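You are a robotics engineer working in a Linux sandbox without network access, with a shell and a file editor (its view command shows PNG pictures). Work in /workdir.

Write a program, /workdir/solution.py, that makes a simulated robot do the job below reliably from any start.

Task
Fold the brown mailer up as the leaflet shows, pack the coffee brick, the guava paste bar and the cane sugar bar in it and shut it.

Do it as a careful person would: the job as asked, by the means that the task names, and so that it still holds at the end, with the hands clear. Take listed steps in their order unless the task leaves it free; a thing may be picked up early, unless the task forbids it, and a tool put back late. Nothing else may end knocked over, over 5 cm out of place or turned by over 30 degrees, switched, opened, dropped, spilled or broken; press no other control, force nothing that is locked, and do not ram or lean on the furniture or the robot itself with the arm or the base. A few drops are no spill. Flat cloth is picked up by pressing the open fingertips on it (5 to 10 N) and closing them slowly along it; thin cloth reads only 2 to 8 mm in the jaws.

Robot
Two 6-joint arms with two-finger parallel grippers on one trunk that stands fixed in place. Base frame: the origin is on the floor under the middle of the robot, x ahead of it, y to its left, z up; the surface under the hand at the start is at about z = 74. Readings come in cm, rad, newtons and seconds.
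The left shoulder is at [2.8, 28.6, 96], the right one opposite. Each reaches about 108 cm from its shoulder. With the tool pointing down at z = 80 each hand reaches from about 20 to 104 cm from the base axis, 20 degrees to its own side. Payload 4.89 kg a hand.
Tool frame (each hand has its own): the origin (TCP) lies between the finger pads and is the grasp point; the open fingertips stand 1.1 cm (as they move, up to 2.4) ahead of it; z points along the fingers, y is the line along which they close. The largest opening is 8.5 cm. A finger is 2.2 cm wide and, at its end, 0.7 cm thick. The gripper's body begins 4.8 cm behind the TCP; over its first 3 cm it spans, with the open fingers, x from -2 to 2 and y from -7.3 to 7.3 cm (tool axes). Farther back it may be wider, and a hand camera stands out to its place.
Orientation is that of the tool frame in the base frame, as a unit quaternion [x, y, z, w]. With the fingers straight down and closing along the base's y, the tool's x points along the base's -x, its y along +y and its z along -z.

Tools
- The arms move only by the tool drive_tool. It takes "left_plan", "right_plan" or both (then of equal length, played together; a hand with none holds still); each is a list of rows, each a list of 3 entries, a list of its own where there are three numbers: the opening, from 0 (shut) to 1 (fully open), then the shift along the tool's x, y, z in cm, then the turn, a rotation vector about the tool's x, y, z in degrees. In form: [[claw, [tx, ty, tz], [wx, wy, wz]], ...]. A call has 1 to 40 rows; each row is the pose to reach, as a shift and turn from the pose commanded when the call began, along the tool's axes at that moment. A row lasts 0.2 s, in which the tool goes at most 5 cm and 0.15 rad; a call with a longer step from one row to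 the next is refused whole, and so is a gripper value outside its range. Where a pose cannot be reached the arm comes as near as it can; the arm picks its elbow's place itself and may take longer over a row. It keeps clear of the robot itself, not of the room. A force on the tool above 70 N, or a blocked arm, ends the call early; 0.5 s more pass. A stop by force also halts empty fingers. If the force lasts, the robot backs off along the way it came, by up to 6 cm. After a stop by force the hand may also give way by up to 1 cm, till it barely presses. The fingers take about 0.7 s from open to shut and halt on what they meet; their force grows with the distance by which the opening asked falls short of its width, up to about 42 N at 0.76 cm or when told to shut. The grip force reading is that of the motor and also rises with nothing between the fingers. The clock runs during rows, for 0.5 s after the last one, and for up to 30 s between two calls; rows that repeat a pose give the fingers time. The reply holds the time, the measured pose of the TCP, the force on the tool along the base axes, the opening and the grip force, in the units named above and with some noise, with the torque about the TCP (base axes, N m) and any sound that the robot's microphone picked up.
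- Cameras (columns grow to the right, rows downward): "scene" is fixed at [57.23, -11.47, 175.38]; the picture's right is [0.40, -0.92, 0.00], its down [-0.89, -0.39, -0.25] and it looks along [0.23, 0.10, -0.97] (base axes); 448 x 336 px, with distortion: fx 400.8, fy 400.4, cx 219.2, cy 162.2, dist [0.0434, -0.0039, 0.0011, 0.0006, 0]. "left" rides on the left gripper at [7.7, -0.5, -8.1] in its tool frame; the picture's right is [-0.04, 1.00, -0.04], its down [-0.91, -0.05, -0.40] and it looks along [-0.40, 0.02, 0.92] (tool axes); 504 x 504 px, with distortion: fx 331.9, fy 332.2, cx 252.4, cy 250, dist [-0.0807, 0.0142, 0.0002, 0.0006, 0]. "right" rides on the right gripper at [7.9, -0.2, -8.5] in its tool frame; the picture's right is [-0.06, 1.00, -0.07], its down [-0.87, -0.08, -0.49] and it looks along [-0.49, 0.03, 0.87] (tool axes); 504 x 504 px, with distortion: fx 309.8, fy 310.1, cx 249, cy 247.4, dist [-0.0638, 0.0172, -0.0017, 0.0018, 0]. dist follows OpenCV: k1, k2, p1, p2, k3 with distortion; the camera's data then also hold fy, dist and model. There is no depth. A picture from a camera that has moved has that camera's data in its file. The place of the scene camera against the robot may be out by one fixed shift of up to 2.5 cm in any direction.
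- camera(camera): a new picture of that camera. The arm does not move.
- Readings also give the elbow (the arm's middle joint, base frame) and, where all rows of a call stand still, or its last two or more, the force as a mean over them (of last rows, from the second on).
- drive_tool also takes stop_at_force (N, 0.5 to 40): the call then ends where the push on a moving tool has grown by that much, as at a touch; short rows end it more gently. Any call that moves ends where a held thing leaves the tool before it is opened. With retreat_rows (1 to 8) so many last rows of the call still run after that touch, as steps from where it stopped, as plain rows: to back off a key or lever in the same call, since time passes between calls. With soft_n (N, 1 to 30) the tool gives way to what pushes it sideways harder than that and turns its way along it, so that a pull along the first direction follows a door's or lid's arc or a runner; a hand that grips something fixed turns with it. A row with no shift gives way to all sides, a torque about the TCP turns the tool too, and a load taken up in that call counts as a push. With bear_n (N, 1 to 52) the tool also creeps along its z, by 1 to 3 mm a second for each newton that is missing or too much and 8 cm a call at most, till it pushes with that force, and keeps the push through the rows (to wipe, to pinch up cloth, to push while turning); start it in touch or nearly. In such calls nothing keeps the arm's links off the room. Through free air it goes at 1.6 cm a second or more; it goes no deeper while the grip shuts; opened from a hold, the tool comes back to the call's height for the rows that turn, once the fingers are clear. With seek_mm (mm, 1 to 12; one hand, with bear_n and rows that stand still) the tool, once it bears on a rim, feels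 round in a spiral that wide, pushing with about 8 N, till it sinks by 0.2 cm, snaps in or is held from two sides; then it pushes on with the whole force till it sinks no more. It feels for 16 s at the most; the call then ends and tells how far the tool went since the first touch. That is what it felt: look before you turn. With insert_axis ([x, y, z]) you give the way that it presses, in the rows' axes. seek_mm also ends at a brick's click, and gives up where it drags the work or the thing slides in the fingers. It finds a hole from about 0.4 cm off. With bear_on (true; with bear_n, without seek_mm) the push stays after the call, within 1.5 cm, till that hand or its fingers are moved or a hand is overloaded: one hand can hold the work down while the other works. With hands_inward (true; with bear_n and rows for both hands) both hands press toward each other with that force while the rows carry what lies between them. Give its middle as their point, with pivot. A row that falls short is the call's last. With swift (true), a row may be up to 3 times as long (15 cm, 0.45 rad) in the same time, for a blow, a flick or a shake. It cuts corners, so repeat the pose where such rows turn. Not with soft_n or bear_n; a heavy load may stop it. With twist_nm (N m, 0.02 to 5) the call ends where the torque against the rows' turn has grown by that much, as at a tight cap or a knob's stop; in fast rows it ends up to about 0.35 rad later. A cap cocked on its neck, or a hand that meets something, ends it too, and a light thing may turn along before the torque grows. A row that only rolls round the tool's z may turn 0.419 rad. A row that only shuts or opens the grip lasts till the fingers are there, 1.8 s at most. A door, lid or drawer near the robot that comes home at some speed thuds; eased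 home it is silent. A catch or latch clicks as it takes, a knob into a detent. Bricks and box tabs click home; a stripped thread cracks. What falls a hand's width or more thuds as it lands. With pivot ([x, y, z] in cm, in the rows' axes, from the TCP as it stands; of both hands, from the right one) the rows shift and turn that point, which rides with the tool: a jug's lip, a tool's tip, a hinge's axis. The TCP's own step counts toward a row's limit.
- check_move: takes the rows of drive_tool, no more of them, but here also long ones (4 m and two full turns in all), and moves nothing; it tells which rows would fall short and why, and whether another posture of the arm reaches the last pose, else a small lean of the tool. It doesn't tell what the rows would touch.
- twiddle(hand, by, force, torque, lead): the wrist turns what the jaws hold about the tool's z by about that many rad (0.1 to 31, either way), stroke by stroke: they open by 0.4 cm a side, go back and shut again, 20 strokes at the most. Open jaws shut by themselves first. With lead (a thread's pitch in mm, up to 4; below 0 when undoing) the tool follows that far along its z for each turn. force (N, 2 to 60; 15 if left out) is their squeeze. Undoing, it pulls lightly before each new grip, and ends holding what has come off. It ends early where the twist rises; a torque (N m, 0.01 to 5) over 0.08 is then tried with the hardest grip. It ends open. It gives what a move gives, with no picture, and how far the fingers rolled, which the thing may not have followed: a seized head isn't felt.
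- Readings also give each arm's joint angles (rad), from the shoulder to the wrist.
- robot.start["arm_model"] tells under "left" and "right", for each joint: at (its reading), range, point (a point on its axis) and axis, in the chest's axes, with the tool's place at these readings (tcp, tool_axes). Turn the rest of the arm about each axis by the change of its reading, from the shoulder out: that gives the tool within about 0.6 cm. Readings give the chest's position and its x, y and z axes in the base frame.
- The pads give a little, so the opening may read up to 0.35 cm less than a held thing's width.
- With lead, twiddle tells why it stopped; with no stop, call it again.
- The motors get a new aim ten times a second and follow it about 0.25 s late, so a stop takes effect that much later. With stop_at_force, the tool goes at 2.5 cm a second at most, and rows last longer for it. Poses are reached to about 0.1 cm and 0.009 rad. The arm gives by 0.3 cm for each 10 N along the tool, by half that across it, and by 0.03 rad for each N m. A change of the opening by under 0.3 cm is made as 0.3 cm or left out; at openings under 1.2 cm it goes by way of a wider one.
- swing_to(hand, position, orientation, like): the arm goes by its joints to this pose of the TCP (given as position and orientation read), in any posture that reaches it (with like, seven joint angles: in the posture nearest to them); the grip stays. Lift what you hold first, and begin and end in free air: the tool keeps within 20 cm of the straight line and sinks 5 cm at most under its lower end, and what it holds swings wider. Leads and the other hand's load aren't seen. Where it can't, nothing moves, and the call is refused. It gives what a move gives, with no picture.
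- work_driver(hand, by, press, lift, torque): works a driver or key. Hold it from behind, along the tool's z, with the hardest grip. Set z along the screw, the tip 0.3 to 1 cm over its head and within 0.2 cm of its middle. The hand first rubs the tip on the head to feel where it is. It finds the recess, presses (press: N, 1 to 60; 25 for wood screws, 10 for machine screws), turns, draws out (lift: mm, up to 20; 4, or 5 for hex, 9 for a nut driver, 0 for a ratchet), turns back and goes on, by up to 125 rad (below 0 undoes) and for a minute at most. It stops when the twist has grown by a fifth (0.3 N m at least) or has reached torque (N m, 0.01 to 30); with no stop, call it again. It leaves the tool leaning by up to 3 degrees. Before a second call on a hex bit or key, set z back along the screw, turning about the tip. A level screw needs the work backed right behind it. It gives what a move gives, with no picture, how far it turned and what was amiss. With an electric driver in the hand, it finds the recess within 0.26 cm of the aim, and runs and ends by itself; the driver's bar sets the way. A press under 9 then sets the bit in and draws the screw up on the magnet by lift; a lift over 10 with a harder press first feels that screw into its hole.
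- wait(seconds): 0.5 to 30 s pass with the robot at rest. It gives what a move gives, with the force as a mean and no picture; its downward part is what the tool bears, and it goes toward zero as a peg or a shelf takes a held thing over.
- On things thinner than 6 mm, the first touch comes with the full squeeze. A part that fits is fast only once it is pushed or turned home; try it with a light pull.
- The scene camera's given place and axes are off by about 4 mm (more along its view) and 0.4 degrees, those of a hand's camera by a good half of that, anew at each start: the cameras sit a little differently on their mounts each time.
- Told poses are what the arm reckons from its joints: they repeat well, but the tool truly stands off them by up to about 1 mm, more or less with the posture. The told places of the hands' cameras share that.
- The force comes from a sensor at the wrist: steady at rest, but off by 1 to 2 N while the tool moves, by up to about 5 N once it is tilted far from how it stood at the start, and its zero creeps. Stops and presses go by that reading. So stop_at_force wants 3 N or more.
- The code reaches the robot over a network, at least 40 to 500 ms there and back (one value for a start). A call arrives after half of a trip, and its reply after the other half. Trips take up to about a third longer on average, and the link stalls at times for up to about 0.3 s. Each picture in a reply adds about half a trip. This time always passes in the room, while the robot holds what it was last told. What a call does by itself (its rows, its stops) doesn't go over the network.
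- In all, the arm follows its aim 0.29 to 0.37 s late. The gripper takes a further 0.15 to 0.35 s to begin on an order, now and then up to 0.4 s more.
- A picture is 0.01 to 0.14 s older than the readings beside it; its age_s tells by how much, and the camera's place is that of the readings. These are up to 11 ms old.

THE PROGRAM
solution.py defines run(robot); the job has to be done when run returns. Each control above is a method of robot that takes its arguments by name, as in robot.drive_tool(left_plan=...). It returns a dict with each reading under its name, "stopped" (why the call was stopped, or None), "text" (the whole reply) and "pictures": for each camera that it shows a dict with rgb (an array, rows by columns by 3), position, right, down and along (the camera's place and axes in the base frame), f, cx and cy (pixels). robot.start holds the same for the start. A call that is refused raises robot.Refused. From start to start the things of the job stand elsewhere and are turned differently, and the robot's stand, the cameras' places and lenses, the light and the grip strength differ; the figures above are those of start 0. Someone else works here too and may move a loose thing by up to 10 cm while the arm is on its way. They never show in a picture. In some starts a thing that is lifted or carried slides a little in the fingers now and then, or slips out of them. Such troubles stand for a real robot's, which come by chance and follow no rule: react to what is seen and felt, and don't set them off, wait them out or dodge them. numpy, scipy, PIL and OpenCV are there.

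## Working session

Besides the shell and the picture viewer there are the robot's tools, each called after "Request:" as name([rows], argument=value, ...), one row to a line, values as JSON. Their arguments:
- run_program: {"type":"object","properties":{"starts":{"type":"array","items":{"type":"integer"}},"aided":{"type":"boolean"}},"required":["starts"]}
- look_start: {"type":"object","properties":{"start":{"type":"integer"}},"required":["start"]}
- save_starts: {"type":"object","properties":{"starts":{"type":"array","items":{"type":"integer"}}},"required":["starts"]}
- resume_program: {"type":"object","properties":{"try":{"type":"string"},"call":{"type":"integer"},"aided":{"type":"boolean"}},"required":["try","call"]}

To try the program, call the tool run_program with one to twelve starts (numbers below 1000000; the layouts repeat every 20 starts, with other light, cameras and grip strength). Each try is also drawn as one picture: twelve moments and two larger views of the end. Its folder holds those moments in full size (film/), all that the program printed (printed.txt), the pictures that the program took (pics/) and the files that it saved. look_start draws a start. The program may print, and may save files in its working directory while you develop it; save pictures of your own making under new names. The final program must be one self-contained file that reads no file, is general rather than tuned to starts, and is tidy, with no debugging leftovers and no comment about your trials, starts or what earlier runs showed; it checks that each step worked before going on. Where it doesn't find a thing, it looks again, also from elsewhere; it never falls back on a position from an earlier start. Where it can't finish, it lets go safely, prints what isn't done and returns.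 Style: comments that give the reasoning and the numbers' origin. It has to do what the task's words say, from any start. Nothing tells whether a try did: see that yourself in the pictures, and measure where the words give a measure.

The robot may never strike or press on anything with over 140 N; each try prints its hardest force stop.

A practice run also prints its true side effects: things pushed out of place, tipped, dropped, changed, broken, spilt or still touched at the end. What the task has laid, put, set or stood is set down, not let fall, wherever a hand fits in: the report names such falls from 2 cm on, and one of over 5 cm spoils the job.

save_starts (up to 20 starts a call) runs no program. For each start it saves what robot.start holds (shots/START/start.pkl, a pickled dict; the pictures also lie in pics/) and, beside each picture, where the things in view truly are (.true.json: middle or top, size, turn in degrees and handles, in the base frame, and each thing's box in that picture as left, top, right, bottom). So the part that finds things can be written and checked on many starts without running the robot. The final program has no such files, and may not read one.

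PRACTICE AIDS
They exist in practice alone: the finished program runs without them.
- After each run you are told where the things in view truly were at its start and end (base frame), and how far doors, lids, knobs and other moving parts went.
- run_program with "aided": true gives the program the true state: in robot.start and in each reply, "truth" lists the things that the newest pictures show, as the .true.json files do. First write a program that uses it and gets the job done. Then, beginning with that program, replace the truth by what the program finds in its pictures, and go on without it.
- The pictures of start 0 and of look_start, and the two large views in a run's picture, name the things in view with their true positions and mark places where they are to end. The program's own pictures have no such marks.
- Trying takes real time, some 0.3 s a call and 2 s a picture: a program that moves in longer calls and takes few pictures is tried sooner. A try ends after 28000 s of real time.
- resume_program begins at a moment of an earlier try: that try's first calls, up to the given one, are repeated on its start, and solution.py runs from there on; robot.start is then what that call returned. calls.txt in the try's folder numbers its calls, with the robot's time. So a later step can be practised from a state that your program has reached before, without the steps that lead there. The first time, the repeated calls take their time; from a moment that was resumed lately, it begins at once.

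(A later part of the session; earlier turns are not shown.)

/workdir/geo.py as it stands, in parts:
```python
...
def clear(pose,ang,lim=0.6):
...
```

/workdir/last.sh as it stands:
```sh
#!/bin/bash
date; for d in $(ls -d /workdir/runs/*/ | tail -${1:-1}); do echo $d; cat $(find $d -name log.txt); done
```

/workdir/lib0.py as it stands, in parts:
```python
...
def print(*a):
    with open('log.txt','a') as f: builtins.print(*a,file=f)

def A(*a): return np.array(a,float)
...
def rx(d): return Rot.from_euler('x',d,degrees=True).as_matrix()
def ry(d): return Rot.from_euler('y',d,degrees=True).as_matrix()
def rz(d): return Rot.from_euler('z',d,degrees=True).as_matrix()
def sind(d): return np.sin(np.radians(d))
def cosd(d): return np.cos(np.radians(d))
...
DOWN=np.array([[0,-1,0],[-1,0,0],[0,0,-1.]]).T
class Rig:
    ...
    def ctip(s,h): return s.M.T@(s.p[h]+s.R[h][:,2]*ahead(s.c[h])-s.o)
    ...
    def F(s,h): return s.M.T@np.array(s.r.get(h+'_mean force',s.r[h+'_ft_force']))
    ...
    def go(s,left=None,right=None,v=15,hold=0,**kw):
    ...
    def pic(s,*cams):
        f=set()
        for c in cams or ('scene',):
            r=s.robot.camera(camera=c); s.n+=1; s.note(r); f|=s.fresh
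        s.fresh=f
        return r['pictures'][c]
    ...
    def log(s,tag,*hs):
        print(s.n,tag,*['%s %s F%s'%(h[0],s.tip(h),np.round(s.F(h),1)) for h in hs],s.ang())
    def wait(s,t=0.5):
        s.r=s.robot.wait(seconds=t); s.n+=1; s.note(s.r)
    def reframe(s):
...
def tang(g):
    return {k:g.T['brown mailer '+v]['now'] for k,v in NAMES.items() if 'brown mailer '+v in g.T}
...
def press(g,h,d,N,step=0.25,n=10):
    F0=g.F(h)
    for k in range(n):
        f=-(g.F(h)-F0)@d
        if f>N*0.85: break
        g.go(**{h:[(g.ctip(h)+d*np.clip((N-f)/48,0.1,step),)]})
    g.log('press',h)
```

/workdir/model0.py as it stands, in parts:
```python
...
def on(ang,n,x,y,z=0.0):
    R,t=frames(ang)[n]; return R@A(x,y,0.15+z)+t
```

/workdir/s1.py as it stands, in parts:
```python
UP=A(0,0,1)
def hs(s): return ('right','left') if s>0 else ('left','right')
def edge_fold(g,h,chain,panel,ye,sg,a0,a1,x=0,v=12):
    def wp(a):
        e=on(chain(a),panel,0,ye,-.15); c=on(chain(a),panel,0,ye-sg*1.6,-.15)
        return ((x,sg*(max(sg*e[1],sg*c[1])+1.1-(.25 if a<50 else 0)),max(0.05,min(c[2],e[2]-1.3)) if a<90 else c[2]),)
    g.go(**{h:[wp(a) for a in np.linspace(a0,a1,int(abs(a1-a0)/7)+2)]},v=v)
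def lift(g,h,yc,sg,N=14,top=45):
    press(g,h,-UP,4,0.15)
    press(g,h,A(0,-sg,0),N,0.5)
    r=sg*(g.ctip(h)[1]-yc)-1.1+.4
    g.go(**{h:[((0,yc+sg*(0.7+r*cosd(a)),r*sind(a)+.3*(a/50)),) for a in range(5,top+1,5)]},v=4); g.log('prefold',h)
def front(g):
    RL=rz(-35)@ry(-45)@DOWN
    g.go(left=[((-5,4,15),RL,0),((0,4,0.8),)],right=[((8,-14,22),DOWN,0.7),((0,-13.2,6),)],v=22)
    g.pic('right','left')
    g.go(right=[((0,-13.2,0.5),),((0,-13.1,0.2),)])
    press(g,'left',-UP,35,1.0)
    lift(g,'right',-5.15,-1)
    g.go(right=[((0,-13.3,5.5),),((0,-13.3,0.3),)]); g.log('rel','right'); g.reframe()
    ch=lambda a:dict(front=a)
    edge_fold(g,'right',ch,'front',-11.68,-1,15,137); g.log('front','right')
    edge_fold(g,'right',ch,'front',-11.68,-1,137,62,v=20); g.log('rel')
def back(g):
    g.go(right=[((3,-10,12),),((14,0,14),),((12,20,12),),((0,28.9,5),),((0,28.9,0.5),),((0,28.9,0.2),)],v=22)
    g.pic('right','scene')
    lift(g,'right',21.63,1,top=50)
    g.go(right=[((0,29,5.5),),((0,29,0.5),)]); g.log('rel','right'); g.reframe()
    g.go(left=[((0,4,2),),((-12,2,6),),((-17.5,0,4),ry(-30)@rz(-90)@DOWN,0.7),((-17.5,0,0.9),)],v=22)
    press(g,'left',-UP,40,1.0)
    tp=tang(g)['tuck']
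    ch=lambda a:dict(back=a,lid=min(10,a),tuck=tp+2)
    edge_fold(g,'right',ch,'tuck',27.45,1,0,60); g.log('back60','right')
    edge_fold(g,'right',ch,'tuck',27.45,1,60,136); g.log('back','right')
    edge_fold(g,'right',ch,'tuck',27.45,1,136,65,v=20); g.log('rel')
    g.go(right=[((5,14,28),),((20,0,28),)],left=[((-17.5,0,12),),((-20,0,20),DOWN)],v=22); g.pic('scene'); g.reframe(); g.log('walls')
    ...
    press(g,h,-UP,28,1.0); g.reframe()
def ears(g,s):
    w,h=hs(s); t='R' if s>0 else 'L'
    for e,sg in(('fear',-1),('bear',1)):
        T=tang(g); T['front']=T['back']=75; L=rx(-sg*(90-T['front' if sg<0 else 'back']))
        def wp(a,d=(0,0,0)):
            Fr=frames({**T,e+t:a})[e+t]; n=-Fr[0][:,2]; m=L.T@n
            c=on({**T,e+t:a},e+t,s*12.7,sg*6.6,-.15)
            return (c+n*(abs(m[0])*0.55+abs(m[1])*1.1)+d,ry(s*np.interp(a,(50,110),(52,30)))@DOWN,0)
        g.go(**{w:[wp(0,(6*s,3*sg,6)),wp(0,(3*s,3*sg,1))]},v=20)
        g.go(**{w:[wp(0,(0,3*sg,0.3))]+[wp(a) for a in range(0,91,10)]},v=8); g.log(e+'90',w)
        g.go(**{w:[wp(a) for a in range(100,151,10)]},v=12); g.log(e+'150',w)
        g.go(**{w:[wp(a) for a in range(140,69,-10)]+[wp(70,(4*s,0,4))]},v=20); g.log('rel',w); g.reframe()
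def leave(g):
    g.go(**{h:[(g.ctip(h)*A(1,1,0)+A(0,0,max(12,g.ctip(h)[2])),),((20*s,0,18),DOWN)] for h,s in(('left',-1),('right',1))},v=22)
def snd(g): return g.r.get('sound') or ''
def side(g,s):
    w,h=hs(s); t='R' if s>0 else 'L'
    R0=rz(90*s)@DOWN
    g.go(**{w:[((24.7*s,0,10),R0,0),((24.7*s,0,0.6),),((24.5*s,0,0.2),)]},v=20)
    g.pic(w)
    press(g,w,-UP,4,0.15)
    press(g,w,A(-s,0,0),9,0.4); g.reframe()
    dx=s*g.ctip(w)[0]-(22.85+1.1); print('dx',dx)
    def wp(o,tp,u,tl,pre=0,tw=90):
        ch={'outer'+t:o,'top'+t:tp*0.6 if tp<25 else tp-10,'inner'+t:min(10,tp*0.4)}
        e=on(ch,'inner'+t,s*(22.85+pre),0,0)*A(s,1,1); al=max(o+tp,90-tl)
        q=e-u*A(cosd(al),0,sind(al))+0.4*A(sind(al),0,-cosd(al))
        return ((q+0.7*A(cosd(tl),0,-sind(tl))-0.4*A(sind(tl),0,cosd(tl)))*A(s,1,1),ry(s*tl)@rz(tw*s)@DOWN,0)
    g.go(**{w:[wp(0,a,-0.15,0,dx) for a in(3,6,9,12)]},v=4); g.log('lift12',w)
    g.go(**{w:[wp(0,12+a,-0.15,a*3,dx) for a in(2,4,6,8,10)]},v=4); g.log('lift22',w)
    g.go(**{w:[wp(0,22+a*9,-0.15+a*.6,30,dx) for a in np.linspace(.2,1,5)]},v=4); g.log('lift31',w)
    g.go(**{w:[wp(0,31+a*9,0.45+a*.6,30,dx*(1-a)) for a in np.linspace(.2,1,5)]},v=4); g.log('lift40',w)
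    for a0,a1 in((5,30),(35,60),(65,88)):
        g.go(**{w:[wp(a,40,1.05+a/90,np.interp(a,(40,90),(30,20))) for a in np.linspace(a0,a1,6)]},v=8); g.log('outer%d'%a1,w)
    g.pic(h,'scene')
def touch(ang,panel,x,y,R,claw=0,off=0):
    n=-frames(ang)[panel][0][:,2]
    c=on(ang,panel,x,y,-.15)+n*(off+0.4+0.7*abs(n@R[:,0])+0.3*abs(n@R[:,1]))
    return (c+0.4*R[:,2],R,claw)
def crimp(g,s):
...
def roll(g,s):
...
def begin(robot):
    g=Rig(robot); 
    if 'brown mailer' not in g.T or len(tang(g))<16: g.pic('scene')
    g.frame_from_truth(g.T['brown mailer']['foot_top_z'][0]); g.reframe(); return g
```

Request:
resume_program(try="016_start17", call=78, aided=true)

```text
start 17: the program ran to its end; ended at 185 s after 29 calls; force stops 0; side effects: gift box is still touched; gift box right inner is still touched; picture: runs/021_start17/film.png
truly, at the start (base frame, cm): brown mailer middle [58.0, -13.9, 74.6], turned -82.0 degrees; coffee brick middle [76.7, -34.4, 75.5], turned -75.0 degrees; brown mailer inside top [58.4, -13.8, 74.7], turned -82.0 degrees; guava paste bar middle [59.0, 16.0, 75.3], turned 51.0 degrees; cane sugar bar middle [74.2, -43.4, 75.3], turned 9.0 degrees; brown mailer right inner wall middle [60.9, -33.3, 74.6], turned to -0.0 degrees (shut 90.0, open 0.0); brown mailer right wall top middle [60.4, -29.9, 74.6], turned to -0.0 degrees (shut 90.0, open 0.0); brown mailer left inner wall middle [55.1, 5.6, 74.6], turned to -0.0 degrees (shut 90.0, open 0.0); brown mailer left wall top middle [55.7, 2.2, 74.6], turned to -0.0 degrees (shut 90.0, open 0.0); brown mailer right outer wall middle [59.9, -26.3, 74.6], turned to -0.0 degrees (shut 90.0, open 0.0); brown mailer right front ear middle [51.5, -26.2, 74.6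], turned to -0.0 degrees (shut 90.0, open 0.0); brown mailer left outer wall middle [56.2, -1.4, 74.6], turned to -0.0 degrees (shut 90.0, open 0.0); brown mailer left back ear middle [64.5, -1.5, 74.6], turned to 0.0 degrees (shut 90.0, open 0.0); brown mailer left front ear middle [48.2, -3.9, 74.6], turned to -0.0 degrees (shut 90.0, open 0.0); brown mailer right back ear middle [67.8, -23.8, 74.6], turned to 0.0 degrees (shut 90.0, open 0.0); brown mailer left lid wing middle [72.9, -1.0, 74.6], turned to 0.0 degrees (shut 90.0, open 0.0)
truly, at the end (base frame, cm): brown mailer middle [58.1, -13.2, 74.6], turned -82.0 degrees; coffee brick middle [76.7, -34.4, 75.5], turned -75.0 degrees; brown mailer inside top [58.5, -13.2, 74.7], turned -82.0 degrees; guava paste bar middle [59.0, 16.0, 75.3], turned 51.0 degrees; cane sugar bar middle [74.2, -43.4, 75.3], turned 9.0 degrees; brown mailer right inner wall middle [59.2, -21.0, 78.5], turned to 113.9 degrees (shut 90.0, open 0.0); brown mailer right outer wall middle [59.4, -22.5, 77.8], turned to 89.2 degrees (shut 90.0, open 0.0); brown mailer right wall top middle [59.4, -22.3, 81.3], turned to 47.6 degrees (shut 90.0, open 0.0); brown mailer right back ear middle [64.1, -21.5, 78.4], turned to 89.0 degrees (shut 90.0, open 0.0); brown mailer right front ear middle [54.6, -22.8, 78.4], turned to 89.0 degrees (shut 90.0, open 0.0); brown mailer back wall middle [64.9, -12.3, 77.3], turned to 58.6 degrees (shut 90.0, open 0.0); brown mailer front wall middle [51.3, -14.2, 77.3], turned to 58.7 degrees (shut 90.0, open 0.0); brown mailer left outer wall middle [56.3, -0.8, 74.6], turned to 0.1 degrees (shut 90.0, open 0.0); brown mailer left back ear middle [63.3, -1.1, 77.2], turned to -0.9 degrees (shut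 90.0, open 0.0); brown mailer left front ear middle [49.8, -3.0, 77.2], turned to -0.7 degrees (shut 90.0, open 0.0); brown mailer right lid wing middle [70.5, -22.2, 84.4], turned to 0.0 degrees (shut 90.0, open 0.0)
truly, parts that move: brown mailer right inner wall turns from 90 (shut) to 0 (open) degrees: -0 at the start, -0 to 122.1 on the way, 113.9 at the end; brown mailer right wall top turns from 90 (shut) to 0 (open) degrees: -0 at the start, -0 to 61.5 on the way, 47.6 at the end; brown mailer left inner wall turns from 90 (shut) to 0 (open) degrees: -0 at the start, -0 to -0 on the way, -0 at the end; brown mailer left wall top turns from 90 (shut) to 0 (open) degrees: -0 at the start, -0 to -0 on the way, -0 at the end; brown mailer right outer wall turns from 90 (shut) to 0 (open) degrees: -0 at the start, -0 to 103.6 on the way, 89.2 at the end; brown mailer right front ear turns from 90 (shut) to 0 (open) degrees: -0 at the start, -0 to 118.2 on the way, 89 at the end; brown mailer left outer wall turns from 90 (shut) to 0 (open) degrees: -0 at the start, -0 to 0.1 on the way, 0.1 at the end; brown mailer left back ear turns from 90 (shut) to 0 (open) degrees: 0 at the start, -0.9 to 0 on the way, -0.9 at the end
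```

```bash
cd /workdir && ./last.sh
```

```text
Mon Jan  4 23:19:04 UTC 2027
/workdir/runs/021_start17/
4 at r 9.78 -0.02 8.35 F 2.7 -0.6 0.5 front=64 back=59.9 outerR=90.6 topR=3.7 innerR=28.3 fearR=90.7 bearR=90.6 fearL=-0.7 bearL=-0.9 M[0.  0.  0.2] y-82 t0
5 c12 r 8.71 -0.02 8.18 F 2.5 0.1 0.5 outerR=97.3 topR=5.6 innerR=30 fearR=106.3 bearR=104.3
6 c25 r 8.33 -0.01 7.99 F 2.5 -0.3 3.0 outerR=99.1 topR=8.6 innerR=35.3 fearR=109.8 bearR=107.6
7 c40 r 7.83 0.00 7.60 F 1.8 -1.6 6.1 front=62.4 outerR=100.7 topR=14.6 innerR=46.7 fearR=113.5 bearR=110.4
8 c55 r 7.57 -0.01 7.29 F 1.8 -1.6 5.9 front=60.6 back=58.1 outerR=101.5 topR=23.4 innerR=49.7 fearR=114.2 bearR=111.1
9 c70 r 7.28 -0.01 7.06 F 1.0 -0.7 8.5 front=59.3 back=56.7 outerR=103.1 topR=29.6 innerR=47.7 fearR=118.2 bearR=115
10 ridge r 7.28 -0.01 6.96 F -0.6 -2.2 12.1 front=58.4 back=55.4 topR=38.6 innerR=40.4 fearR=116.5
11 ridge r 7.25 -0.00 6.83 F -1.1 -3.0 13.9 outerR=102.1 topR=53.8 innerR=31.9 fearR=113.5 bearR=112.3
12 ridge r 7.21 0.00 6.80 F -1.3 -4.4 17.8 topR=57.6
13 ridge r 7.15 0.00 6.72 F -2.7 -6.4 23.1 front=57.8 topR=60.1 fearR=114.5 bearR=113.8
14 ridge r 7.09 0.00 6.68 F -2.7 -7.6 28.0 outerR=102.9 topR=61.1 innerR=30.8 fearR=115.2 bearR=114.8
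15 ridge r 7.03 -0.00 6.64 F -4.9 -9.1 34.7 outerR=103.6 innerR=29.5 fearR=117.1 bearR=116.1
16 rel r 22.03 0.01 8.03 F 1.3 0.5 -0.8 l -2.75 0.15 0.48 F -7.5 -2.6 24.8 front=56.4 lid=0.9 outerR=59 topR=32.9 innerR=25.7 fearR=72.7 bearR=72.3 M[0.  0.1 0.2] y-82 t0
17 pre r 11.52 0.00 4.85 F 2.3 0.6 0.0 outerR=76.3 topR=48.2 innerR=33.9 fearR=80.9 bearR=80.7 M[0.  0.  0.2] y-82 t0
18 up r 6.55 -0.02 6.70 F 2.4 0.9 -1.4 outerR=88.1 topR=39 innerR=29.2 fearR=88.3 bearR=88.3
19 close r 7.21 -0.02 6.99 F 1.9 0.3 -1.0 outerR=89 topR=37.3 innerR=27.8 fearR=89 bearR=89.2
20 p100 gap 5.72 grip 1.9 r 6.96 0.00 5.18 F 2.7 -1.3 -0.5 outerR=88.1 topR=56.5 innerR=44
21 p140 gap 3.92 grip 0.5 r 7.61 0.03 3.19 F 0.3 0.2 2.5 outerR=89.2 topR=58.3 innerR=80.1 fearR=90.5 bearR=90.8
22 p155 gap 3.05 grip 2.8 r 8.08 -0.00 2.80 F 2.4 -0.7 5.0 outerR=87.8 topR=54.3 innerR=97.5 fearR=88.1 bearR=88
23 p165 gap 2.52 grip 6.7 r 8.33 0.01 2.54 F -3.7 -0.6 4.2 outerR=88.6 topR=51.2 innerR=107.6 M[ 0.1 -0.   0.2] y-82 t0
24 p172 gap 2.27 grip 11.4 r 8.46 0.01 2.47 F -5.5 -0.8 4.8 front=57 back=56.4 topR=50 innerR=112 fearR=88.8 bearR=88.9
25 p180 gap 1.55 grip 13.6 r 8.89 -0.02 2.33 F -3.7 -0.4 2.2 front=57.8 back=57.4 outerR=89.9 innerR=120.6 fearR=89.4 M[ 0.2 -0.   0.2] y-82 t0
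26 squeeze gap 1.32 r 9.01 0.00 2.32 F -2.7 0.4 1.9 back=58.1 topR=51.8 innerR=122.1 bearR=89.6
27 eased gap 1.45 r 8.99 -0.01 2.25 F -2.8 0.8 0.4 front=58.6 innerR=121.2
28 opened r 9.07 -0.03 2.27 F -0.1 0.2 0.7 outerR=89.2 topR=47.6 innerR=113.9
```

```bash
cd /workdir
cat runs/010_start17/log.txt | cut -c1-170; cat runs/010_start17/printed.txt | cut -c1-300 | head -5
```

```text
6 press l 0.04 4.00 0.64 F -6.5 -11.1 34.8 M[0.  0.  0.2] y-82 t0
9 press r -0.04 -12.46 0.03 F 1.5 -12.4 2.8 M[0.  0.3 0.2] y-82 t0
10 prefold r -0.02 -10.55 4.57 F 1.3 -9.6 4.1 front=44 M[0.1 0.4 0.2] y-82 t0
11 rel r -0.09 -13.41 0.38 F 0.2 0.1 0.4 front=17.2
12 front60 r -0.06 -9.80 4.45 F 0.7 -2.8 -1.3 front=57.3 back=0.7 M[0.  0.  0.2] y-82 t1
13   w r -0.07 -9.78 4.45 F 0.9 -2.7 -1.4 
14   rel front=18.3 back=0 M[0.  0.  0.2] y-82 t0
15   w r -0.05 -12.43 0.84 F 1.2 -3.2 2.5 
16 front90 r -0.05 -6.49 5.29 F 0.4 -3.3 1.7 front=89
17   w r -0.05 -6.48 5.29 F 0.6 -2.9 1.8 
18   rel front=47
19   w r -0.09 -12.02 1.75 F 0.8 0.5 0.0 
20 front90 r -0.03 -6.55 5.30 F 0.1 -2.5 0.9 front=88.4
21   w r -0.03 -6.56 5.30 F 0.5 -1.9 0.6 
23   dwell r -0.03 -6.56 5.30 F 0.8 -1.9 0.5 
24   rel front=50.6
25   w r -0.03 -11.99 1.74 F 0.5 0.6 0.2 
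26   w5 
27   w25 
28 front120 r -0.01 -4.01 4.74 F 0.8 -2.6 2.3 front=117
29   w r -0.01 -3.99 4.73 F 1.6 -2.2 2.2 
30   rel front=63.5
31   w r -0.07 -11.52 2.62 F 0.2 0.5 0.3 
32 front150 r -0.03 -2.22 3.23 F -0.1 -7.8 10.4 front=143 fearR=-15 fearL=-15
33   w r -0.03 -2.13 3.14 F -0.0 -6.1 8.7 front=144.6 fearR=-21.9 fearL=-21.9
34   rel front=78.9 fearR=-7.3 fearL=-7.3
35   w r -0.03 -10.86 3.43 F 0.2 0.6 0.4 
36 front172 r -0.05 -1.43 1.72 F 1.9 -9.2 18.5 front=161.2 fearR=-77.5 fearL=-77.5
37   w r -0.05 -1.42 1.71 F 1.8 -9.4 18.4 
STOP stopped in row 6 (right hand): the held thing left the tool; the commanded pose is now the measured one
  >> 38 ['stopped in row 6 (right hand): the held thing left the tool; the commanded pose is now the measured one']
38   rel front=120.9 fearR=-41.2 fearL=-41.2
39   w r -0.02 -3.73 4.50 F 0.3 0.0 0.4 front=120.1 M[0.  0.1 0.2] y-82 t0
40 front172 r 0.01 -1.22 1.56 F 1.2 -3.7 14.2 front=153.4 fearR=-47.4 fearL=-47.4 M[0.  2.2 0.2] y-82 t0
41   w r 0.01 -1.14 1.42 F 1.1 -1.8 12.0 front=156.6 fearR=-59.8 fearL=-59.8
43   dwell r 0.03 -1.12 1.38 F 1.0 -0.5 9.9 front=157.6 fearR=-63.5 fearL=-63.5
44   rel front=93 fearR=-41.2 fearL=-41.2 M[0.  2.7 0.2] y-82 t0
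45   w r -0.01 -10.44 3.88 F 0.7 0.4 0.3 
46   w5 
47   w25 
```

```bash
cd /workdir && python3 - <<'EOF'
s=open('s1.py').read()
a=s.index("    edge_fold(g,'right',ch,'front',-11.68,-1,15,137)"); b=s.index("def back")
s=s[:a]+'''    a0=15
    for a1 in(158,162,166,170):
        edge_fold(g,'right',ch,'front',-11.68,-1,a0,135); edge_fold(g,'right',ch,'front',-11.68,-1,135,a1,v=3); g.wait(1); g.log('front%d'%a1,'right')
        edge_fold(g,'right',ch,'front',-11.68,-1,a1,68,v=20); g.log('rel'); a0=70
        if tang(g)['front']>86: break
'''+s[b:]
a=s.index("    g.go(left=[((0,4,2),)"); b=s.index("def ears")
s=s[:a]+'''    g.go(left=[((0,4,2),),((-12,2,6),),((-17,0,4),ry(-15)@rz(-90)@DOWN,0.9),((-17,0,0.9),)],v=22)
    press(g,'left',-UP,28,1.0)
    tp=tang(g)['tuck']
    ch=lambda a:dict(back=a,lid=min(10,a),tuck=tp+2)
    edge_fold(g,'right',ch,'tuck',27.45,1,0,60); g.log('back60','right')
    edge_fold(g,'right',ch,'tuck',27.45,1,60,100); g.log('back','right')
def back2(g):
    R=rx(-15)@rz(90)@DOWN; w='right'
    ch=lambda a:dict(back=a,lid=6,tuck=24)
    g.go(right=[touch(ch(125),'tuck',0,25,R),touch(ch(128),'lid',0,21,R),touch(ch(128),'lid',0,12,R),touch(ch(130),'back',0,10.4,R)],v=10); g.log('slid',w)
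    for a1 in(158,):
        g.go(right=[touch(ch(a),'back',0,10.4,R) for a in np.linspace(130,a1,6)],v=3); g.wait(1); g.pic('scene'); g.log('back%d'%a1,w)
        g.go(right=[touch(ch(a),'back',0,10.4,R) for a in np.linspace(a1,128,4)]+[touch(ch(128),'lid',0,12,R),touch(ch(125),'lid',0,21,R)]+[touch(ch(a),'tuck',0,25,R) for a in range(120,69,-10)],v=12)
    g.go(right=[((5,14,28),),((20,0,28),DOWN)],left=[((-18,0,12),),((-20,0,20),DOWN)],v=22); g.pic('scene'); g.reframe(); g.log('walls')
def hold(g,s):
    w,h=hs(s)
    R=rx(10)@DOWN
    g.go(**{h:[((-12*s,-4,12),R,0.5),((-3.3*s,-2.5,10),),((-3.3*s,-0.5,1.0),)]},v=15)
    press(g,h,-UP,28,1.0); g.reframe()
'''+s[b:]
s=s.replace("T['front']=T['back']=75","T['front']=T['back']=88")
open('s1.py','w').write(s)
EOF
cat > e1.py <<'EOF'
def run(robot):
    g=begin(robot)
    front(g); back(g); back2(g)
    hold(g,1); g.pic('scene','right'); ears(g,1)
EOF
cat lib0.py model0.py s1.py e1.py > solution.py
```

```text
(no output)
```

Request:
run_program(starts=[17], aided=true)

```text
start 17: the program ran to its end; ended at 144 s after 81 calls; force stops 0; side effects: gift box is still touched; picture: runs/022_start17/film.png
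truly, at the start (base frame, cm): brown mailer middle [58.0, -13.9, 74.6], turned -82.0 degrees; coffee brick middle [76.7, -34.4, 75.5], turned -75.0 degrees; brown mailer inside top [58.4, -13.8, 74.7], turned -82.0 degrees; guava paste bar middle [59.0, 16.0, 75.3], turned 51.0 degrees; cane sugar bar middle [74.2, -43.4, 75.3], turned 9.0 degrees; brown mailer right inner wall middle [60.9, -33.3, 74.6], turned to -0.0 degrees (shut 90.0, open 0.0); brown mailer right wall top middle [60.4, -29.9, 74.6], turned to -0.0 degrees (shut 90.0, open 0.0); brown mailer left inner wall middle [55.1, 5.6, 74.6], turned to -0.0 degrees (shut 90.0, open 0.0); brown mailer left wall top middle [55.7, 2.2, 74.6], turned to -0.0 degrees (shut 90.0, open 0.0); brown mailer right outer wall middle [59.9, -26.3, 74.6], turned to -0.0 degrees (shut 90.0, open 0.0); brown mailer right front ear middle [51.5, -26.2, 74.6], turned to -0.0 degrees (shut 90.0, open 0.0); brown mailer left outer wall middle [56.2, -1.4, 74.6], turned to -0.0 degrees (shut 90.0, open 0.0); brown mailer left back ear middle [64.5, -1.5, 74.6], turned to 0.0 degrees (shut 90.0, open 0.0); brown mailer left front ear middle [48.2, -3.9, 74.6], turned to -0.0 degrees (shut 90.0, open 0.0); brown mailer right back ear middle [67.8, -23.8, 74.6], turned to 0.0 degrees (shut 90.0, open 0.0); brown mailer left lid wing middle [72.9, -1.0, 74.6], turned to 0.0 degrees (shut 90.0, open 0.0)
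truly, at the end (base frame, cm): brown mailer middle [58.0, -13.9, 74.6], turned -82.0 degrees; coffee brick middle [76.7, -34.4, 75.5], turned -75.0 degrees; brown mailer inside top [58.4, -13.8, 74.7], turned -82.0 degrees; guava paste bar middle [59.0, 16.0, 75.3], turned 51.0 degrees; cane sugar bar middle [74.2, -43.4, 75.3], turned 9.0 degrees; brown mailer front wall middle [52.5, -14.7, 77.8], turned to 83.0 degrees (shut 90.0, open 0.0); brown mailer right wall top middle [60.2, -29.9, 74.6], turned to -0.0 degrees (shut 90.0, open 0.0); brown mailer right inner wall middle [60.7, -33.4, 74.6], turned to -0.0 degrees (shut 90.0, open 0.0); brown mailer right outer wall middle [59.7, -26.4, 74.6], turned to 0.0 degrees (shut 90.0, open 0.0); brown mailer left front ear middle [49.9, -4.0, 77.5], turned to -30.4 degrees (shut 90.0, open 0.0); brown mailer left outer wall middle [56.3, -1.4, 74.6], turned to 0.0 degrees (shut 90.0, open 0.0); brown mailer right front ear middle [56.0, -23.8, 77.9], turned to 75.6 degrees (shut 90.0, open 0.0); brown mailer back wall middle [66.3, -12.7, 74.6], turned to 0.2 degrees (shut 90.0, open 0.0); brown mailer right back ear middle [67.7, -23.9, 74.6], turned to 0.2 degrees (shut 90.0, open 0.0); brown mailer left back ear middle [64.6, -1.6, 74.6], turned to 0.1 degrees (shut 90.0, open 0.0); brown mailer left wall top middle [55.8, 2.1, 74.6], turned to -0.3 degrees (shut 90.0, open 0.0)
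truly, parts that move: brown mailer right inner wall turns from 90 (shut) to 0 (open) degrees: -0 at the start, -0 to -0 on the way, -0 at the end; brown mailer right wall top turns from 90 (shut) to 0 (open) degrees: -0 at the start, -0 to -0 on the way, -0 at the end; brown mailer left inner wall turns from 90 (shut) to 0 (open) degrees: -0 at the start, -0 to 0.3 on the way, 0.3 at the end; brown mailer left wall top turns from 90 (shut) to 0 (open) degrees: -0 at the start, -0.3 to -0 on the way, -0.3 at the end; brown mailer right outer wall turns from 90 (shut) to 0 (open) degrees: -0 at the start, -0 to 0.6 on the way, 0 at the end; brown mailer right front ear turns from 90 (shut) to 0 (open) degrees: -0 at the start, -62.7 to 147.8 on the way, 75.6 at the end; brown mailer left outer wall turns from 90 (shut) to 0 (open) degrees: -0 at the start, -0 to 0.6 on the way, 0 at the end; brown mailer left back ear turns from 90 (shut) to 0 (open) degrees: 0 at the start, 0 to 0.1 on the way, 0.1 at the end
```

```bash
cd /workdir && ./last.sh
```

```text
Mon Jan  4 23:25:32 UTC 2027
/workdir/runs/022_start17/
9 press l 0.03 4.00 0.64 F -5.4 -9.6 32.1 M[0.  0.  0.2] y-82 t0
19 press r -0.05 -13.19 -0.75 F 0.6 0.4 0.0 M[0.  0.1 0.2] y-82 t0
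25 press r -0.08 -12.41 -0.76 F 1.2 -11.7 1.4 M[-0.1  0.3  0.2] y-82 t0
26 prefold r -0.05 -10.42 4.56 F 1.8 -3.7 -1.6 front=44.1 back=3 M[0.1 0.4 0.4] y-82 t3
27 rel r -0.05 -13.37 0.39 F 0.2 0.5 0.5 front=17.3 back=0 M[-0.1  0.3  0.2] y-82 t0
30 front158 r -0.04 -1.85 2.60 F 0.4 -5.5 11.8 front=151.2 fearR=-43.8 fearL=-43.8 M[0.  0.1 0.2] y-82 t0
31 rel front=83.1 fearR=-19.5 fearL=-19.5
34 front162 r -0.06 -1.71 2.16 F 0.3 -3.1 9.0 front=156.5 fearR=-62.7 fearL=-62.7
35 rel front=89.6 fearR=-30.5 fearL=-30.5 M[0.1 0.1 0.2] y-82 t0
43 press r -0.06 28.83 -0.06 F 0.0 -2.6 5.1 
46 press r -0.04 28.59 -0.03 F 0.6 10.6 2.4 
47 prefold r -0.09 26.12 4.83 F 0.3 0.2 0.1 tuck=-1.2 M[ 0.1 -0.2  0.2] y-82 t0
48 rel r -0.02 28.96 0.46 F 0.9 -0.1 0.1 
55 press l -16.88 0.03 0.21 F 0.0 -2.6 24.9 M[0.  0.  0.2] y-82 t0
56 back60 r -0.01 14.94 19.03 F 0.2 0.3 0.0 M[-0.  -0.1  0.2] y-82 t0
57 back r -0.02 0.38 20.02 F 0.6 0.3 0.1 
58 slid r -0.02 2.19 4.31 F 0.1 -0.1 0.3 
61 back158 r -0.06 0.37 2.27 F 0.2 0.2 0.6 
resume stopped in row 3 (left hand): th
65 walls M[0.  0.  0.2] y-82 t0
71 press l -3.23 -0.51 0.36 F -2.2 -2.2 24.2 
75 fear90 r 9.64 -1.50 1.73 F 2.6 1.1 -1.1 fearR=88.7
76 fear150 r 6.44 -2.21 1.71 F 2.2 1.2 -0.9 front=86.1 fearR=147.8
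77 rel r 15.25 -2.11 5.76 F 1.6 1.2 -1.5 front=83 fearR=75.6
79 bear90 r 9.65 1.43 1.76 F 1.9 0.1 -1.1 
80 bear150 r 6.45 2.09 1.68 F 1.9 0.2 -1.2 
81 rel r 15.18 2.04 5.75 F 1.5 0.6 -1.6 
```

```bash
cd /workdir
python3 - <<'EOF'
s=open('s1.py').read()
a=s.index("def lift"); b=s.index("def front")
s=s[:a]+'''def lift(g,h,d,c,N=15,top=45):
    press(g,h,-UP,4,0.15,n=6)
    F0=g.F(h)
    press(g,h,-d,N,0.5)
    t=g.ctip(h); r=t@d-0.7-c; z=max(t[2],-.15)+.25
    g.go(**{h:[(t+d*(r*cosd(a)-z*sind(a)-r)+UP*(r*sind(a)+z*cosd(a)-z),) for a in range(5,top+1,5)]},v=4); g.log('prefold',h)
'''+s[b:]
s=s.replace("lift(g,'right',-5.15,-1)","lift(g,'right',A(0,-1,0),5.15)").replace("lift(g,'right',21.63,1,top=50)","lift(g,'right',A(0,1,0),21.63)")
s=s.replace("for a1 in(158,162,166,170)","for a1 in(162,166,170)").replace("for a1 in(158,)","for a1 in(162,)")
open('s1.py','w').write(s)
EOF
cat > e1.py <<'EOF'
def run(robot):
    g=begin(robot)
    back(g); back2(g)
    hold(g,1); g.pic('scene','right'); ears(g,1)
EOF
cat lib0.py model0.py s1.py e1.py > solution.py
```

```text
(no output)
```

Request:
resume_program(try="022_start17", call=35, aided=true)

```text
start 17: the program ran to its end; ended at 138 s after 44 calls; force stops 0; side effects: gift box is still touched; picture: runs/023_start17/film.png
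truly, at the start (base frame, cm): brown mailer middle [58.0, -13.9, 74.6], turned -82.0 degrees; coffee brick middle [76.7, -34.4, 75.5], turned -75.0 degrees; brown mailer inside top [58.4, -13.8, 74.7], turned -82.0 degrees; guava paste bar middle [59.0, 16.0, 75.3], turned 51.0 degrees; cane sugar bar middle [74.2, -43.4, 75.3], turned 9.0 degrees; brown mailer right inner wall middle [60.9, -33.3, 74.6], turned to -0.0 degrees (shut 90.0, open 0.0); brown mailer right wall top middle [60.4, -29.9, 74.6], turned to -0.0 degrees (shut 90.0, open 0.0); brown mailer left inner wall middle [55.1, 5.6, 74.6], turned to -0.0 degrees (shut 90.0, open 0.0); brown mailer left wall top middle [55.7, 2.2, 74.6], turned to -0.0 degrees (shut 90.0, open 0.0); brown mailer right outer wall middle [59.9, -26.3, 74.6], turned to -0.0 degrees (shut 90.0, open 0.0); brown mailer right front ear middle [51.5, -26.2, 74.6], turned to -0.0 degrees (shut 90.0, open 0.0); brown mailer left outer wall middle [56.2, -1.4, 74.6], turned to -0.0 degrees (shut 90.0, open 0.0); brown mailer left back ear middle [64.5, -1.5, 74.6], turned to 0.0 degrees (shut 90.0, open 0.0); brown mailer left front ear middle [48.2, -3.9, 74.6], turned to -0.0 degrees (shut 90.0, open 0.0); brown mailer right back ear middle [67.8, -23.8, 74.6], turned to 0.0 degrees (shut 90.0, open 0.0); brown mailer left lid wing middle [72.9, -1.0, 74.6], turned to 0.0 degrees (shut 90.0, open 0.0)
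truly, at the end (base frame, cm): brown mailer middle [58.1, -13.3, 74.6], turned -79.0 degrees; coffee brick middle [76.7, -34.4, 75.5], turned -75.0 degrees; brown mailer inside top [58.5, -13.2, 74.7], turned -79.0 degrees; guava paste bar middle [59.0, 16.0, 75.3], turned 51.0 degrees; cane sugar bar middle [74.2, -43.4, 75.3], turned 9.0 degrees; brown mailer front wall middle [52.6, -14.4, 77.7], turned to 81.4 degrees (shut 90.0, open 0.0); brown mailer right wall top middle [61.3, -29.2, 74.6], turned to 0.0 degrees (shut 90.0, open 0.0); brown mailer right inner wall middle [62.0, -32.6, 74.6], turned to -0.0 degrees (shut 90.0, open 0.0); brown mailer back wall middle [64.2, -12.1, 77.7], turned to 71.7 degrees (shut 90.0, open 0.0); brown mailer right outer wall middle [60.6, -25.7, 74.6], turned to 0.0 degrees (shut 90.0, open 0.0); brown mailer right back ear middle [64.2, -22.3, 78.1], turned to 63.2 degrees (shut 90.0, open 0.0); brown mailer right front ear middle [56.6, -23.8, 77.9], turned to 65.5 degrees (shut 90.0, open 0.0); brown mailer left front ear middle [49.3, -3.9, 77.5], turned to -30.4 degrees (shut 90.0, open 0.0); brown mailer left outer wall middle [55.6, -1.0, 74.6], turned to 0.3 degrees (shut 90.0, open 0.0); brown mailer right lid wing middle [67.8, -21.9, 85.8], turned to 25.6 degrees (shut 90.0, open 0.0); brown mailer left back ear middle [62.3, -1.0, 77.4], turned to -11.9 degrees (shut 90.0, open 0.0)
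truly, parts that move: brown mailer right inner wall turns from 90 (shut) to 0 (open) degrees: -0 at the start, -0 to -0 on the way, -0 at the end; brown mailer right wall top turns from 90 (shut) to 0 (open) degrees: -0 at the start, -0 to -0 on the way, 0 at the end; brown mailer left inner wall turns from 90 (shut) to 0 (open) degrees: -0 at the start, -0 to 0.8 on the way, 0.6 at the end; brown mailer left wall top turns from 90 (shut) to 0 (open) degrees: -0 at the start, -0.7 to -0 on the way, -0.6 at the end; brown mailer right outer wall turns from 90 (shut) to 0 (open) degrees: -0 at the start, -0 to 0.6 on the way, 0 at the end; brown mailer right front ear turns from 90 (shut) to 0 (open) degrees: -0 at the start, -62.7 to 148.3 on the way, 65.5 at the end; brown mailer left outer wall turns from 90 (shut) to 0 (open) degrees: -0 at the start, -0.1 to 0.6 on the way, 0.3 at the end; brown mailer left back ear turns from 90 (shut) to 0 (open) degrees: 0 at the start, -28.9 to 0.1 on the way, -11.9 at the end
```

```bash
cd /workdir && ./last.sh
```

```text
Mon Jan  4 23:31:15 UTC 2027
/workdir/runs/023_start17/
6 press r -0.04 28.90 -0.02 F 0.4 0.2 5.0 front=89.6 fearL=-30.5 M[0.  0.  0.2] y-82 t0
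10 press r 0.00 28.52 -0.04 F 0.0 14.1 1.6 M[-0.  -0.1  0.2] y-82 t0
11 prefold r 0.09 26.55 4.02 F 2.6 9.3 3.1 tuck=42.1 M[-0.1 -0.5  0.2] y-82 t0
12 rel r -0.06 28.95 0.22 F 0.5 0.5 -0.1 tuck=16.4
18 press l -16.89 -0.25 -0.02 F 1.9 -7.4 41.1 M[-0.1 -0.2  0.2] y-82 t0
19 back60 r -0.01 13.27 19.20 F 0.1 2.0 1.1 back=53.3 lid=14.3 tuck=29.4 topL=-0.7 innerL=0.8
20 back r 0.03 -0.68 19.23 F 0.2 0.9 1.4 back=97.4 lid=10.6 tuck=25
21 slid r 0.00 2.26 4.18 F 0.0 0.8 2.9 back=127.9 lid=1.1
24 back162 r 0.02 0.78 2.70 F 1.4 11.8 21.8 front=83.3 back=149.4 lid=-1.5 bearR=-28.9 bearL=-28.9 M[-0.1 -0.3  0.2] y-82 t0
resume stopped in row 3 (left hand): th
28 walls front=81.7 back=83.5 lid=1.4 tuck=17.7 bearR=-11.9 bearL=-11.9 M[0.  0.  0.2] y-82 t0
34 press l -3.22 -0.49 0.37 F -2.4 -3.1 25.0 fearR=-30.4
38 fear90 r 9.67 -1.58 1.82 F 2.9 0.2 -1.5 front=87.2 fearR=88.3
39 fear150 r 6.42 -2.21 1.73 F 2.4 1.1 -0.7 front=85.7 fearR=148.3
40 rel r 15.20 -2.16 5.75 F 2.1 1.1 -1.6 front=82.9 fearR=75.6
42 bear90 r 9.66 1.39 1.76 F 2.9 0.8 -0.9 back=86.2 bearR=88.5
43 bear150 r 6.50 2.13 1.90 F 4.7 -0.1 0.9 front=81.5 back=65.8 bearR=124.9 wingR=56.4 M[-0.4  0.6  0.2] y-79 t0
44 rel r 15.16 1.98 5.77 F 1.5 1.0 -1.2 back=71.7 fearR=65.5 bearR=63.2 wingR=25.6
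```

```bash
cd /workdir && cat > t2.py <<'EOF'
from geo import *
exec(open('s1.py').read())
T=dict(front=86,back=87,lid=2,tuck=18,fearR=-30)
for lean,t0,t1,tw in((0,55,55,0),(15,50,45,0),(20,50,35,0),(25,50,30,0),(10,60,50,0),(20,45,45,0)):
    print(lean,t0,t1,tw)
    for a in(-35,0,40,90,120,150):
        R=rx(lean*min(1,max(0,a+35)/75))@ry(np.interp(a,(50,110),(t0,t1)))@rz(tw)@DOWN
        p=touch({**T,'bearR':a},'bearR',12.7,6.6,R)
        c=clear(p,{**T,'bearR':max(a,-20)},0.5); c=' '.join([x for x in c.split() if not(x.startswith('pad') and 'bearR' in x)][:4])
        if c: print('  ',a,c)
EOF
python3 t2.py
```

```text
0 55 55 0
   -35 fol+/bearR:-0.13 fol-/bearR:0.00 spr+/bearR:0.17
   0 fol+/bearR:-0.34 pad-/outerR:0.42 fol-/bearR:0.43
   150 body/wingR:-0.01 fol+/bearR:0.30
15 50 45 0
   -35 fol+/bearR:-0.14 spr+/bearR:-0.09 fol-/bearR:-0.03
   0 fol+/bearR:-0.52 pad-/outerR:0.37 fol-/bearR:0.42
   40 pad-/outerR:0.30 fol+/bearR:0.42
   90 pad-/outerR:0.43
   120 pad-/base:0.44
   150 pad-/base:0.39 fol+/bearR:0.50
20 50 35 0
   -35 fol+/bearR:-0.14 spr+/bearR:-0.09 fol-/bearR:-0.03
   0 fol+/bearR:-0.52 pad-/outerR:0.37 fol-/bearR:0.42
   40 pad-/outerR:0.23 fol+/bearR:0.43
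   90 pad-/outerR:0.39
   120 pad-/base:0.42
   150 pad-/base:0.37
25 50 30 0
   -35 fol+/bearR:-0.14 spr+/bearR:-0.09 fol-/bearR:-0.03
   0 fol+/bearR:-0.52 pad-/outerR:0.38 fol-/bearR:0.42
   40 pad-/outerR:0.17 fol+/bearR:0.42 pad-/table:0.47
   90 pad-/outerR:0.34
   120 pad-/base:0.38
   150 pad-/base:0.34
10 60 50 0
   -35 fol+/bearR:-0.18 fol-/bearR:-0.02 cou-/table:0.15 drv-/table:0.15
   0 fol+/bearR:-0.29 cou-/table:0.15 drv-/table:0.15 pad-/outerR:0.37
   40 cou-/innerR:-0.10 drv-/innerR:-0.10 cou-/table:0.20 drv-/table:0.20
   90 pad-/outerR:0.49
   120 pad-/base:0.50
   150 fol+/bearR:0.44 pad-/base:0.45
20 45 45 0
   -35 spr+/bearR:-0.26 fol+/bearR:-0.13 fol-/bearR:-0.05
   0 fol+/bearR:-0.65 cou+/wingR:0.22 drv+/wingR:0.27 pad-/outerR:0.38
   40 pad-/outerR:0.25 fol+/bearR:0.31
   90 pad-/outerR:0.36
   120 pad-/base:0.37
   150 pad-/base:0.32
```

```bash
cd /workdir && python3 - <<'EOF'
s=open('s1.py').read()
a=s.index("def ears"); b=s.index("def leave")
s=s[:a]+'''def ears(g,s):
    w,h=hs(s); t='R' if s>0 else 'L'
    for e,sg,n in(('bear',1,'back'),('fear',-1,'front')):
        T=dict(front=88,back=88)
        def wp(a,d=(0,0,0)):
            R=rx(15*(sg>0)*np.clip((a+20)/60,0,1))@ry(s*np.interp(a,(50,110),(52,45)))@DOWN
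            return (touch({**T,e+t:a},e+t,s*12.7,sg*6.5,R)[0]+d,R,0)
        g.go(**{w:[wp(-45,(8*s,1*sg,6)),wp(-45,(4*s,1.5*sg,0.5))]},v=20)
        g.go(**{w:[wp(-45,(0,1.5*sg,0))]+[wp(a) for a in range(-40,91,10)]},v=8); g.log(e+'90',w)
        g.go(**{w:[wp(a) for a in range(100,151,10)]},v=12); g.log(e+'150',w)
        g.go(**{w:[wp(a) for a in range(140,59,-10)]+[wp(60,(4*s,0,3))]},v=20); g.log('rel',w); g.reframe()
        R=ry(s*60)@DOWN; p=lambda a:touch({n:a},n,s*8,sg*8.5,R); q=p(70)[0]
        g.go(**{w:[((15*s,q[1],q[2]),R),p(70),p(93),p(93),p(70),((15*s,q[1],q[2]),)]},v=8); g.log('nudged')
'''+s[b:]
a=s.index("def side(g,s)"); b=s.index("def touch")
s=s[:a]+'''def side(g,s):
    w,h=hs(s); t='R' if s>0 else 'L'
    RW=lambda tl:ry(s*tl)@rz(90*s)@DOWN
    g.go(**{w:[((24.9*s,0,8),RW(0),0),((24.9*s,0,0.6),),((24.8*s,0,0.2),)]},v=20)
    g.pic(w)
    lift(g,w,A(s,0,0),16.4,11,40)
    g.go(**{w:[((25*s,0,4.5),),((25*s,0,0.4),)]}); g.log('rel',w); g.reframe()
    def wp(o,p,u,tl):
        e=on({'outer'+t:o,'top'+t:p*.2,'inner'+t:p*.8},'inner'+t,s*23.2,0,-.15)*A(s,1,1); al=max(o+p,90-tl)
        q=e-u*A(cosd(al),0,sind(al))+0.4*A(sind(al),0,-cosd(al))
        return ((q+0.7*A(cosd(tl),0,-sind(tl))-0.4*A(sind(tl),0,cosd(tl)))*A(s,1,1),RW(tl),0)
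    g.go(**{w:[wp(0,p,0.8+p/100,0) for p in range(15,51,5)]},v=6); g.log('p50',w)
    for a0,a1 in((5,40),(45,88)):
        g.go(**{w:[wp(a,50,1.3+a/60,0) for a in np.linspace(a0,a1,8)]},v=8); g.log('outer%d'%a1,w)
'''+s[b:]
open('s1.py','w').write(s)
EOF
cat > e1.py <<'EOF'
def run(robot):
    g=begin(robot); g.pic('scene','right'); ears(g,1); side(g,1); crimp(g,1); roll(g,1)
EOF
cat lib0.py model0.py s1.py e1.py > solution.py
```

```text
(no output)
```

Request:
resume_program(try="023_start17", call=69, aided=true)

```text
start 17: the program ran to its end; ended at 225 s after 56 calls; force stops 0; side effects: gift box is still touched; gift box right roll is still touched; gift box right inner is still touched; picture: runs/024_start17/film.png
truly, at the start (base frame, cm): brown mailer middle [58.0, -13.9, 74.6], turned -82.0 degrees; coffee brick middle [76.7, -34.4, 75.5], turned -75.0 degrees; brown mailer inside top [58.4, -13.8, 74.7], turned -82.0 degrees; guava paste bar middle [59.0, 16.0, 75.3], turned 51.0 degrees; cane sugar bar middle [74.2, -43.4, 75.3], turned 9.0 degrees; brown mailer right inner wall middle [60.9, -33.3, 74.6], turned to -0.0 degrees (shut 90.0, open 0.0); brown mailer right wall top middle [60.4, -29.9, 74.6], turned to -0.0 degrees (shut 90.0, open 0.0); brown mailer left inner wall middle [55.1, 5.6, 74.6], turned to -0.0 degrees (shut 90.0, open 0.0); brown mailer left wall top middle [55.7, 2.2, 74.6], turned to -0.0 degrees (shut 90.0, open 0.0); brown mailer right outer wall middle [59.9, -26.3, 74.6], turned to -0.0 degrees (shut 90.0, open 0.0); brown mailer right front ear middle [51.5, -26.2, 74.6], turned to -0.0 degrees (shut 90.0, open 0.0); brown mailer left outer wall middle [56.2, -1.4, 74.6], turned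 to -0.0 degrees (shut 90.0, open 0.0); brown mailer left back ear middle [64.5, -1.5, 74.6], turned to 0.0 degrees (shut 90.0, open 0.0); brown mailer left front ear middle [48.2, -3.9, 74.6], turned to -0.0 degrees (shut 90.0, open 0.0); brown mailer right back ear middle [67.8, -23.8, 74.6], turned to 0.0 degrees (shut 90.0, open 0.0); brown mailer left lid wing middle [72.9, -1.0, 74.6], turned to 0.0 degrees (shut 90.0, open 0.0)
truly, at the end (base frame, cm): brown mailer middle [58.4, -13.4, 74.6], turned -75.0 degrees; coffee brick middle [76.7, -34.4, 75.5], turned -75.0 degrees; brown mailer inside top [58.8, -13.3, 74.7], turned -75.0 degrees; guava paste bar middle [59.0, 16.0, 75.3], turned 51.0 degrees; cane sugar bar middle [74.2, -43.4, 75.3], turned 9.0 degrees; brown mailer right inner wall middle [60.6, -21.7, 81.2], turned to 108.2 degrees (shut 90.0, open 0.0); brown mailer right outer wall middle [61.1, -23.5, 77.6], turned to 69.4 degrees (shut 90.0, open 0.0); brown mailer right wall top middle [61.4, -24.7, 81.0], turned to 4.5 degrees (shut 90.0, open 0.0); brown mailer right front ear middle [57.9, -22.8, 77.7], turned to 90.2 degrees (shut 90.0, open 0.0); brown mailer right back ear middle [64.4, -21.4, 78.1], turned to 82.6 degrees (shut 90.0, open 0.0); brown mailer front wall middle [53.4, -14.7, 77.8], turned to 89.9 degrees (shut 90.0, open 0.0); brown mailer back wall middle [64.1, -11.8, 77.7], turned to 75.9 degrees (shut 90.0, open 0.0); brown mailer left front ear middle [49.5, -4.4, 77.7], turned to -30.4 degrees (shut 90.0, open 0.0); brown mailer right lid wing middle [68.4, -21.6, 85.8], turned to 9.8 degrees (shut 90.0, open 0.0); brown mailer left outer wall middle [55.2, -1.2, 74.6], turned to 0.5 degrees (shut 90.0, open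 0.0); brown mailer left back ear middle [61.7, -0.9, 77.5], turned to -11.7 degrees (shut 90.0, open 0.0)
truly, parts that move: brown mailer right inner wall turns from 90 (shut) to 0 (open) degrees: -0 at the start, -0 to 111.9 on the way, 108.2 at the end; brown mailer right wall top turns from 90 (shut) to 0 (open) degrees: -0 at the start, -8.5 to 14.3 on the way, 4.5 at the end; brown mailer left inner wall turns from 90 (shut) to 0 (open) degrees: -0 at the start, -0 to 0.8 on the way, 0.6 at the end; brown mailer left wall top turns from 90 (shut) to 0 (open) degrees: -0 at the start, -0.7 to -0 on the way, -0.6 at the end; brown mailer right outer wall turns from 90 (shut) to 0 (open) degrees: -0 at the start, -0 to 82 on the way, 69.4 at the end; brown mailer right front ear turns from 90 (shut) to 0 (open) degrees: -0 at the start, -30.5 to 172 on the way, 90.2 at the end; brown mailer left outer wall turns from 90 (shut) to 0 (open) degrees: -0 at the start, -0.1 to 2.7 on the way, 0.5 at the end; brown mailer left back ear turns from 90 (shut) to 0 (open) degrees: 0 at the start, -28.9 to 0.1 on the way, -11.7 at the end
```

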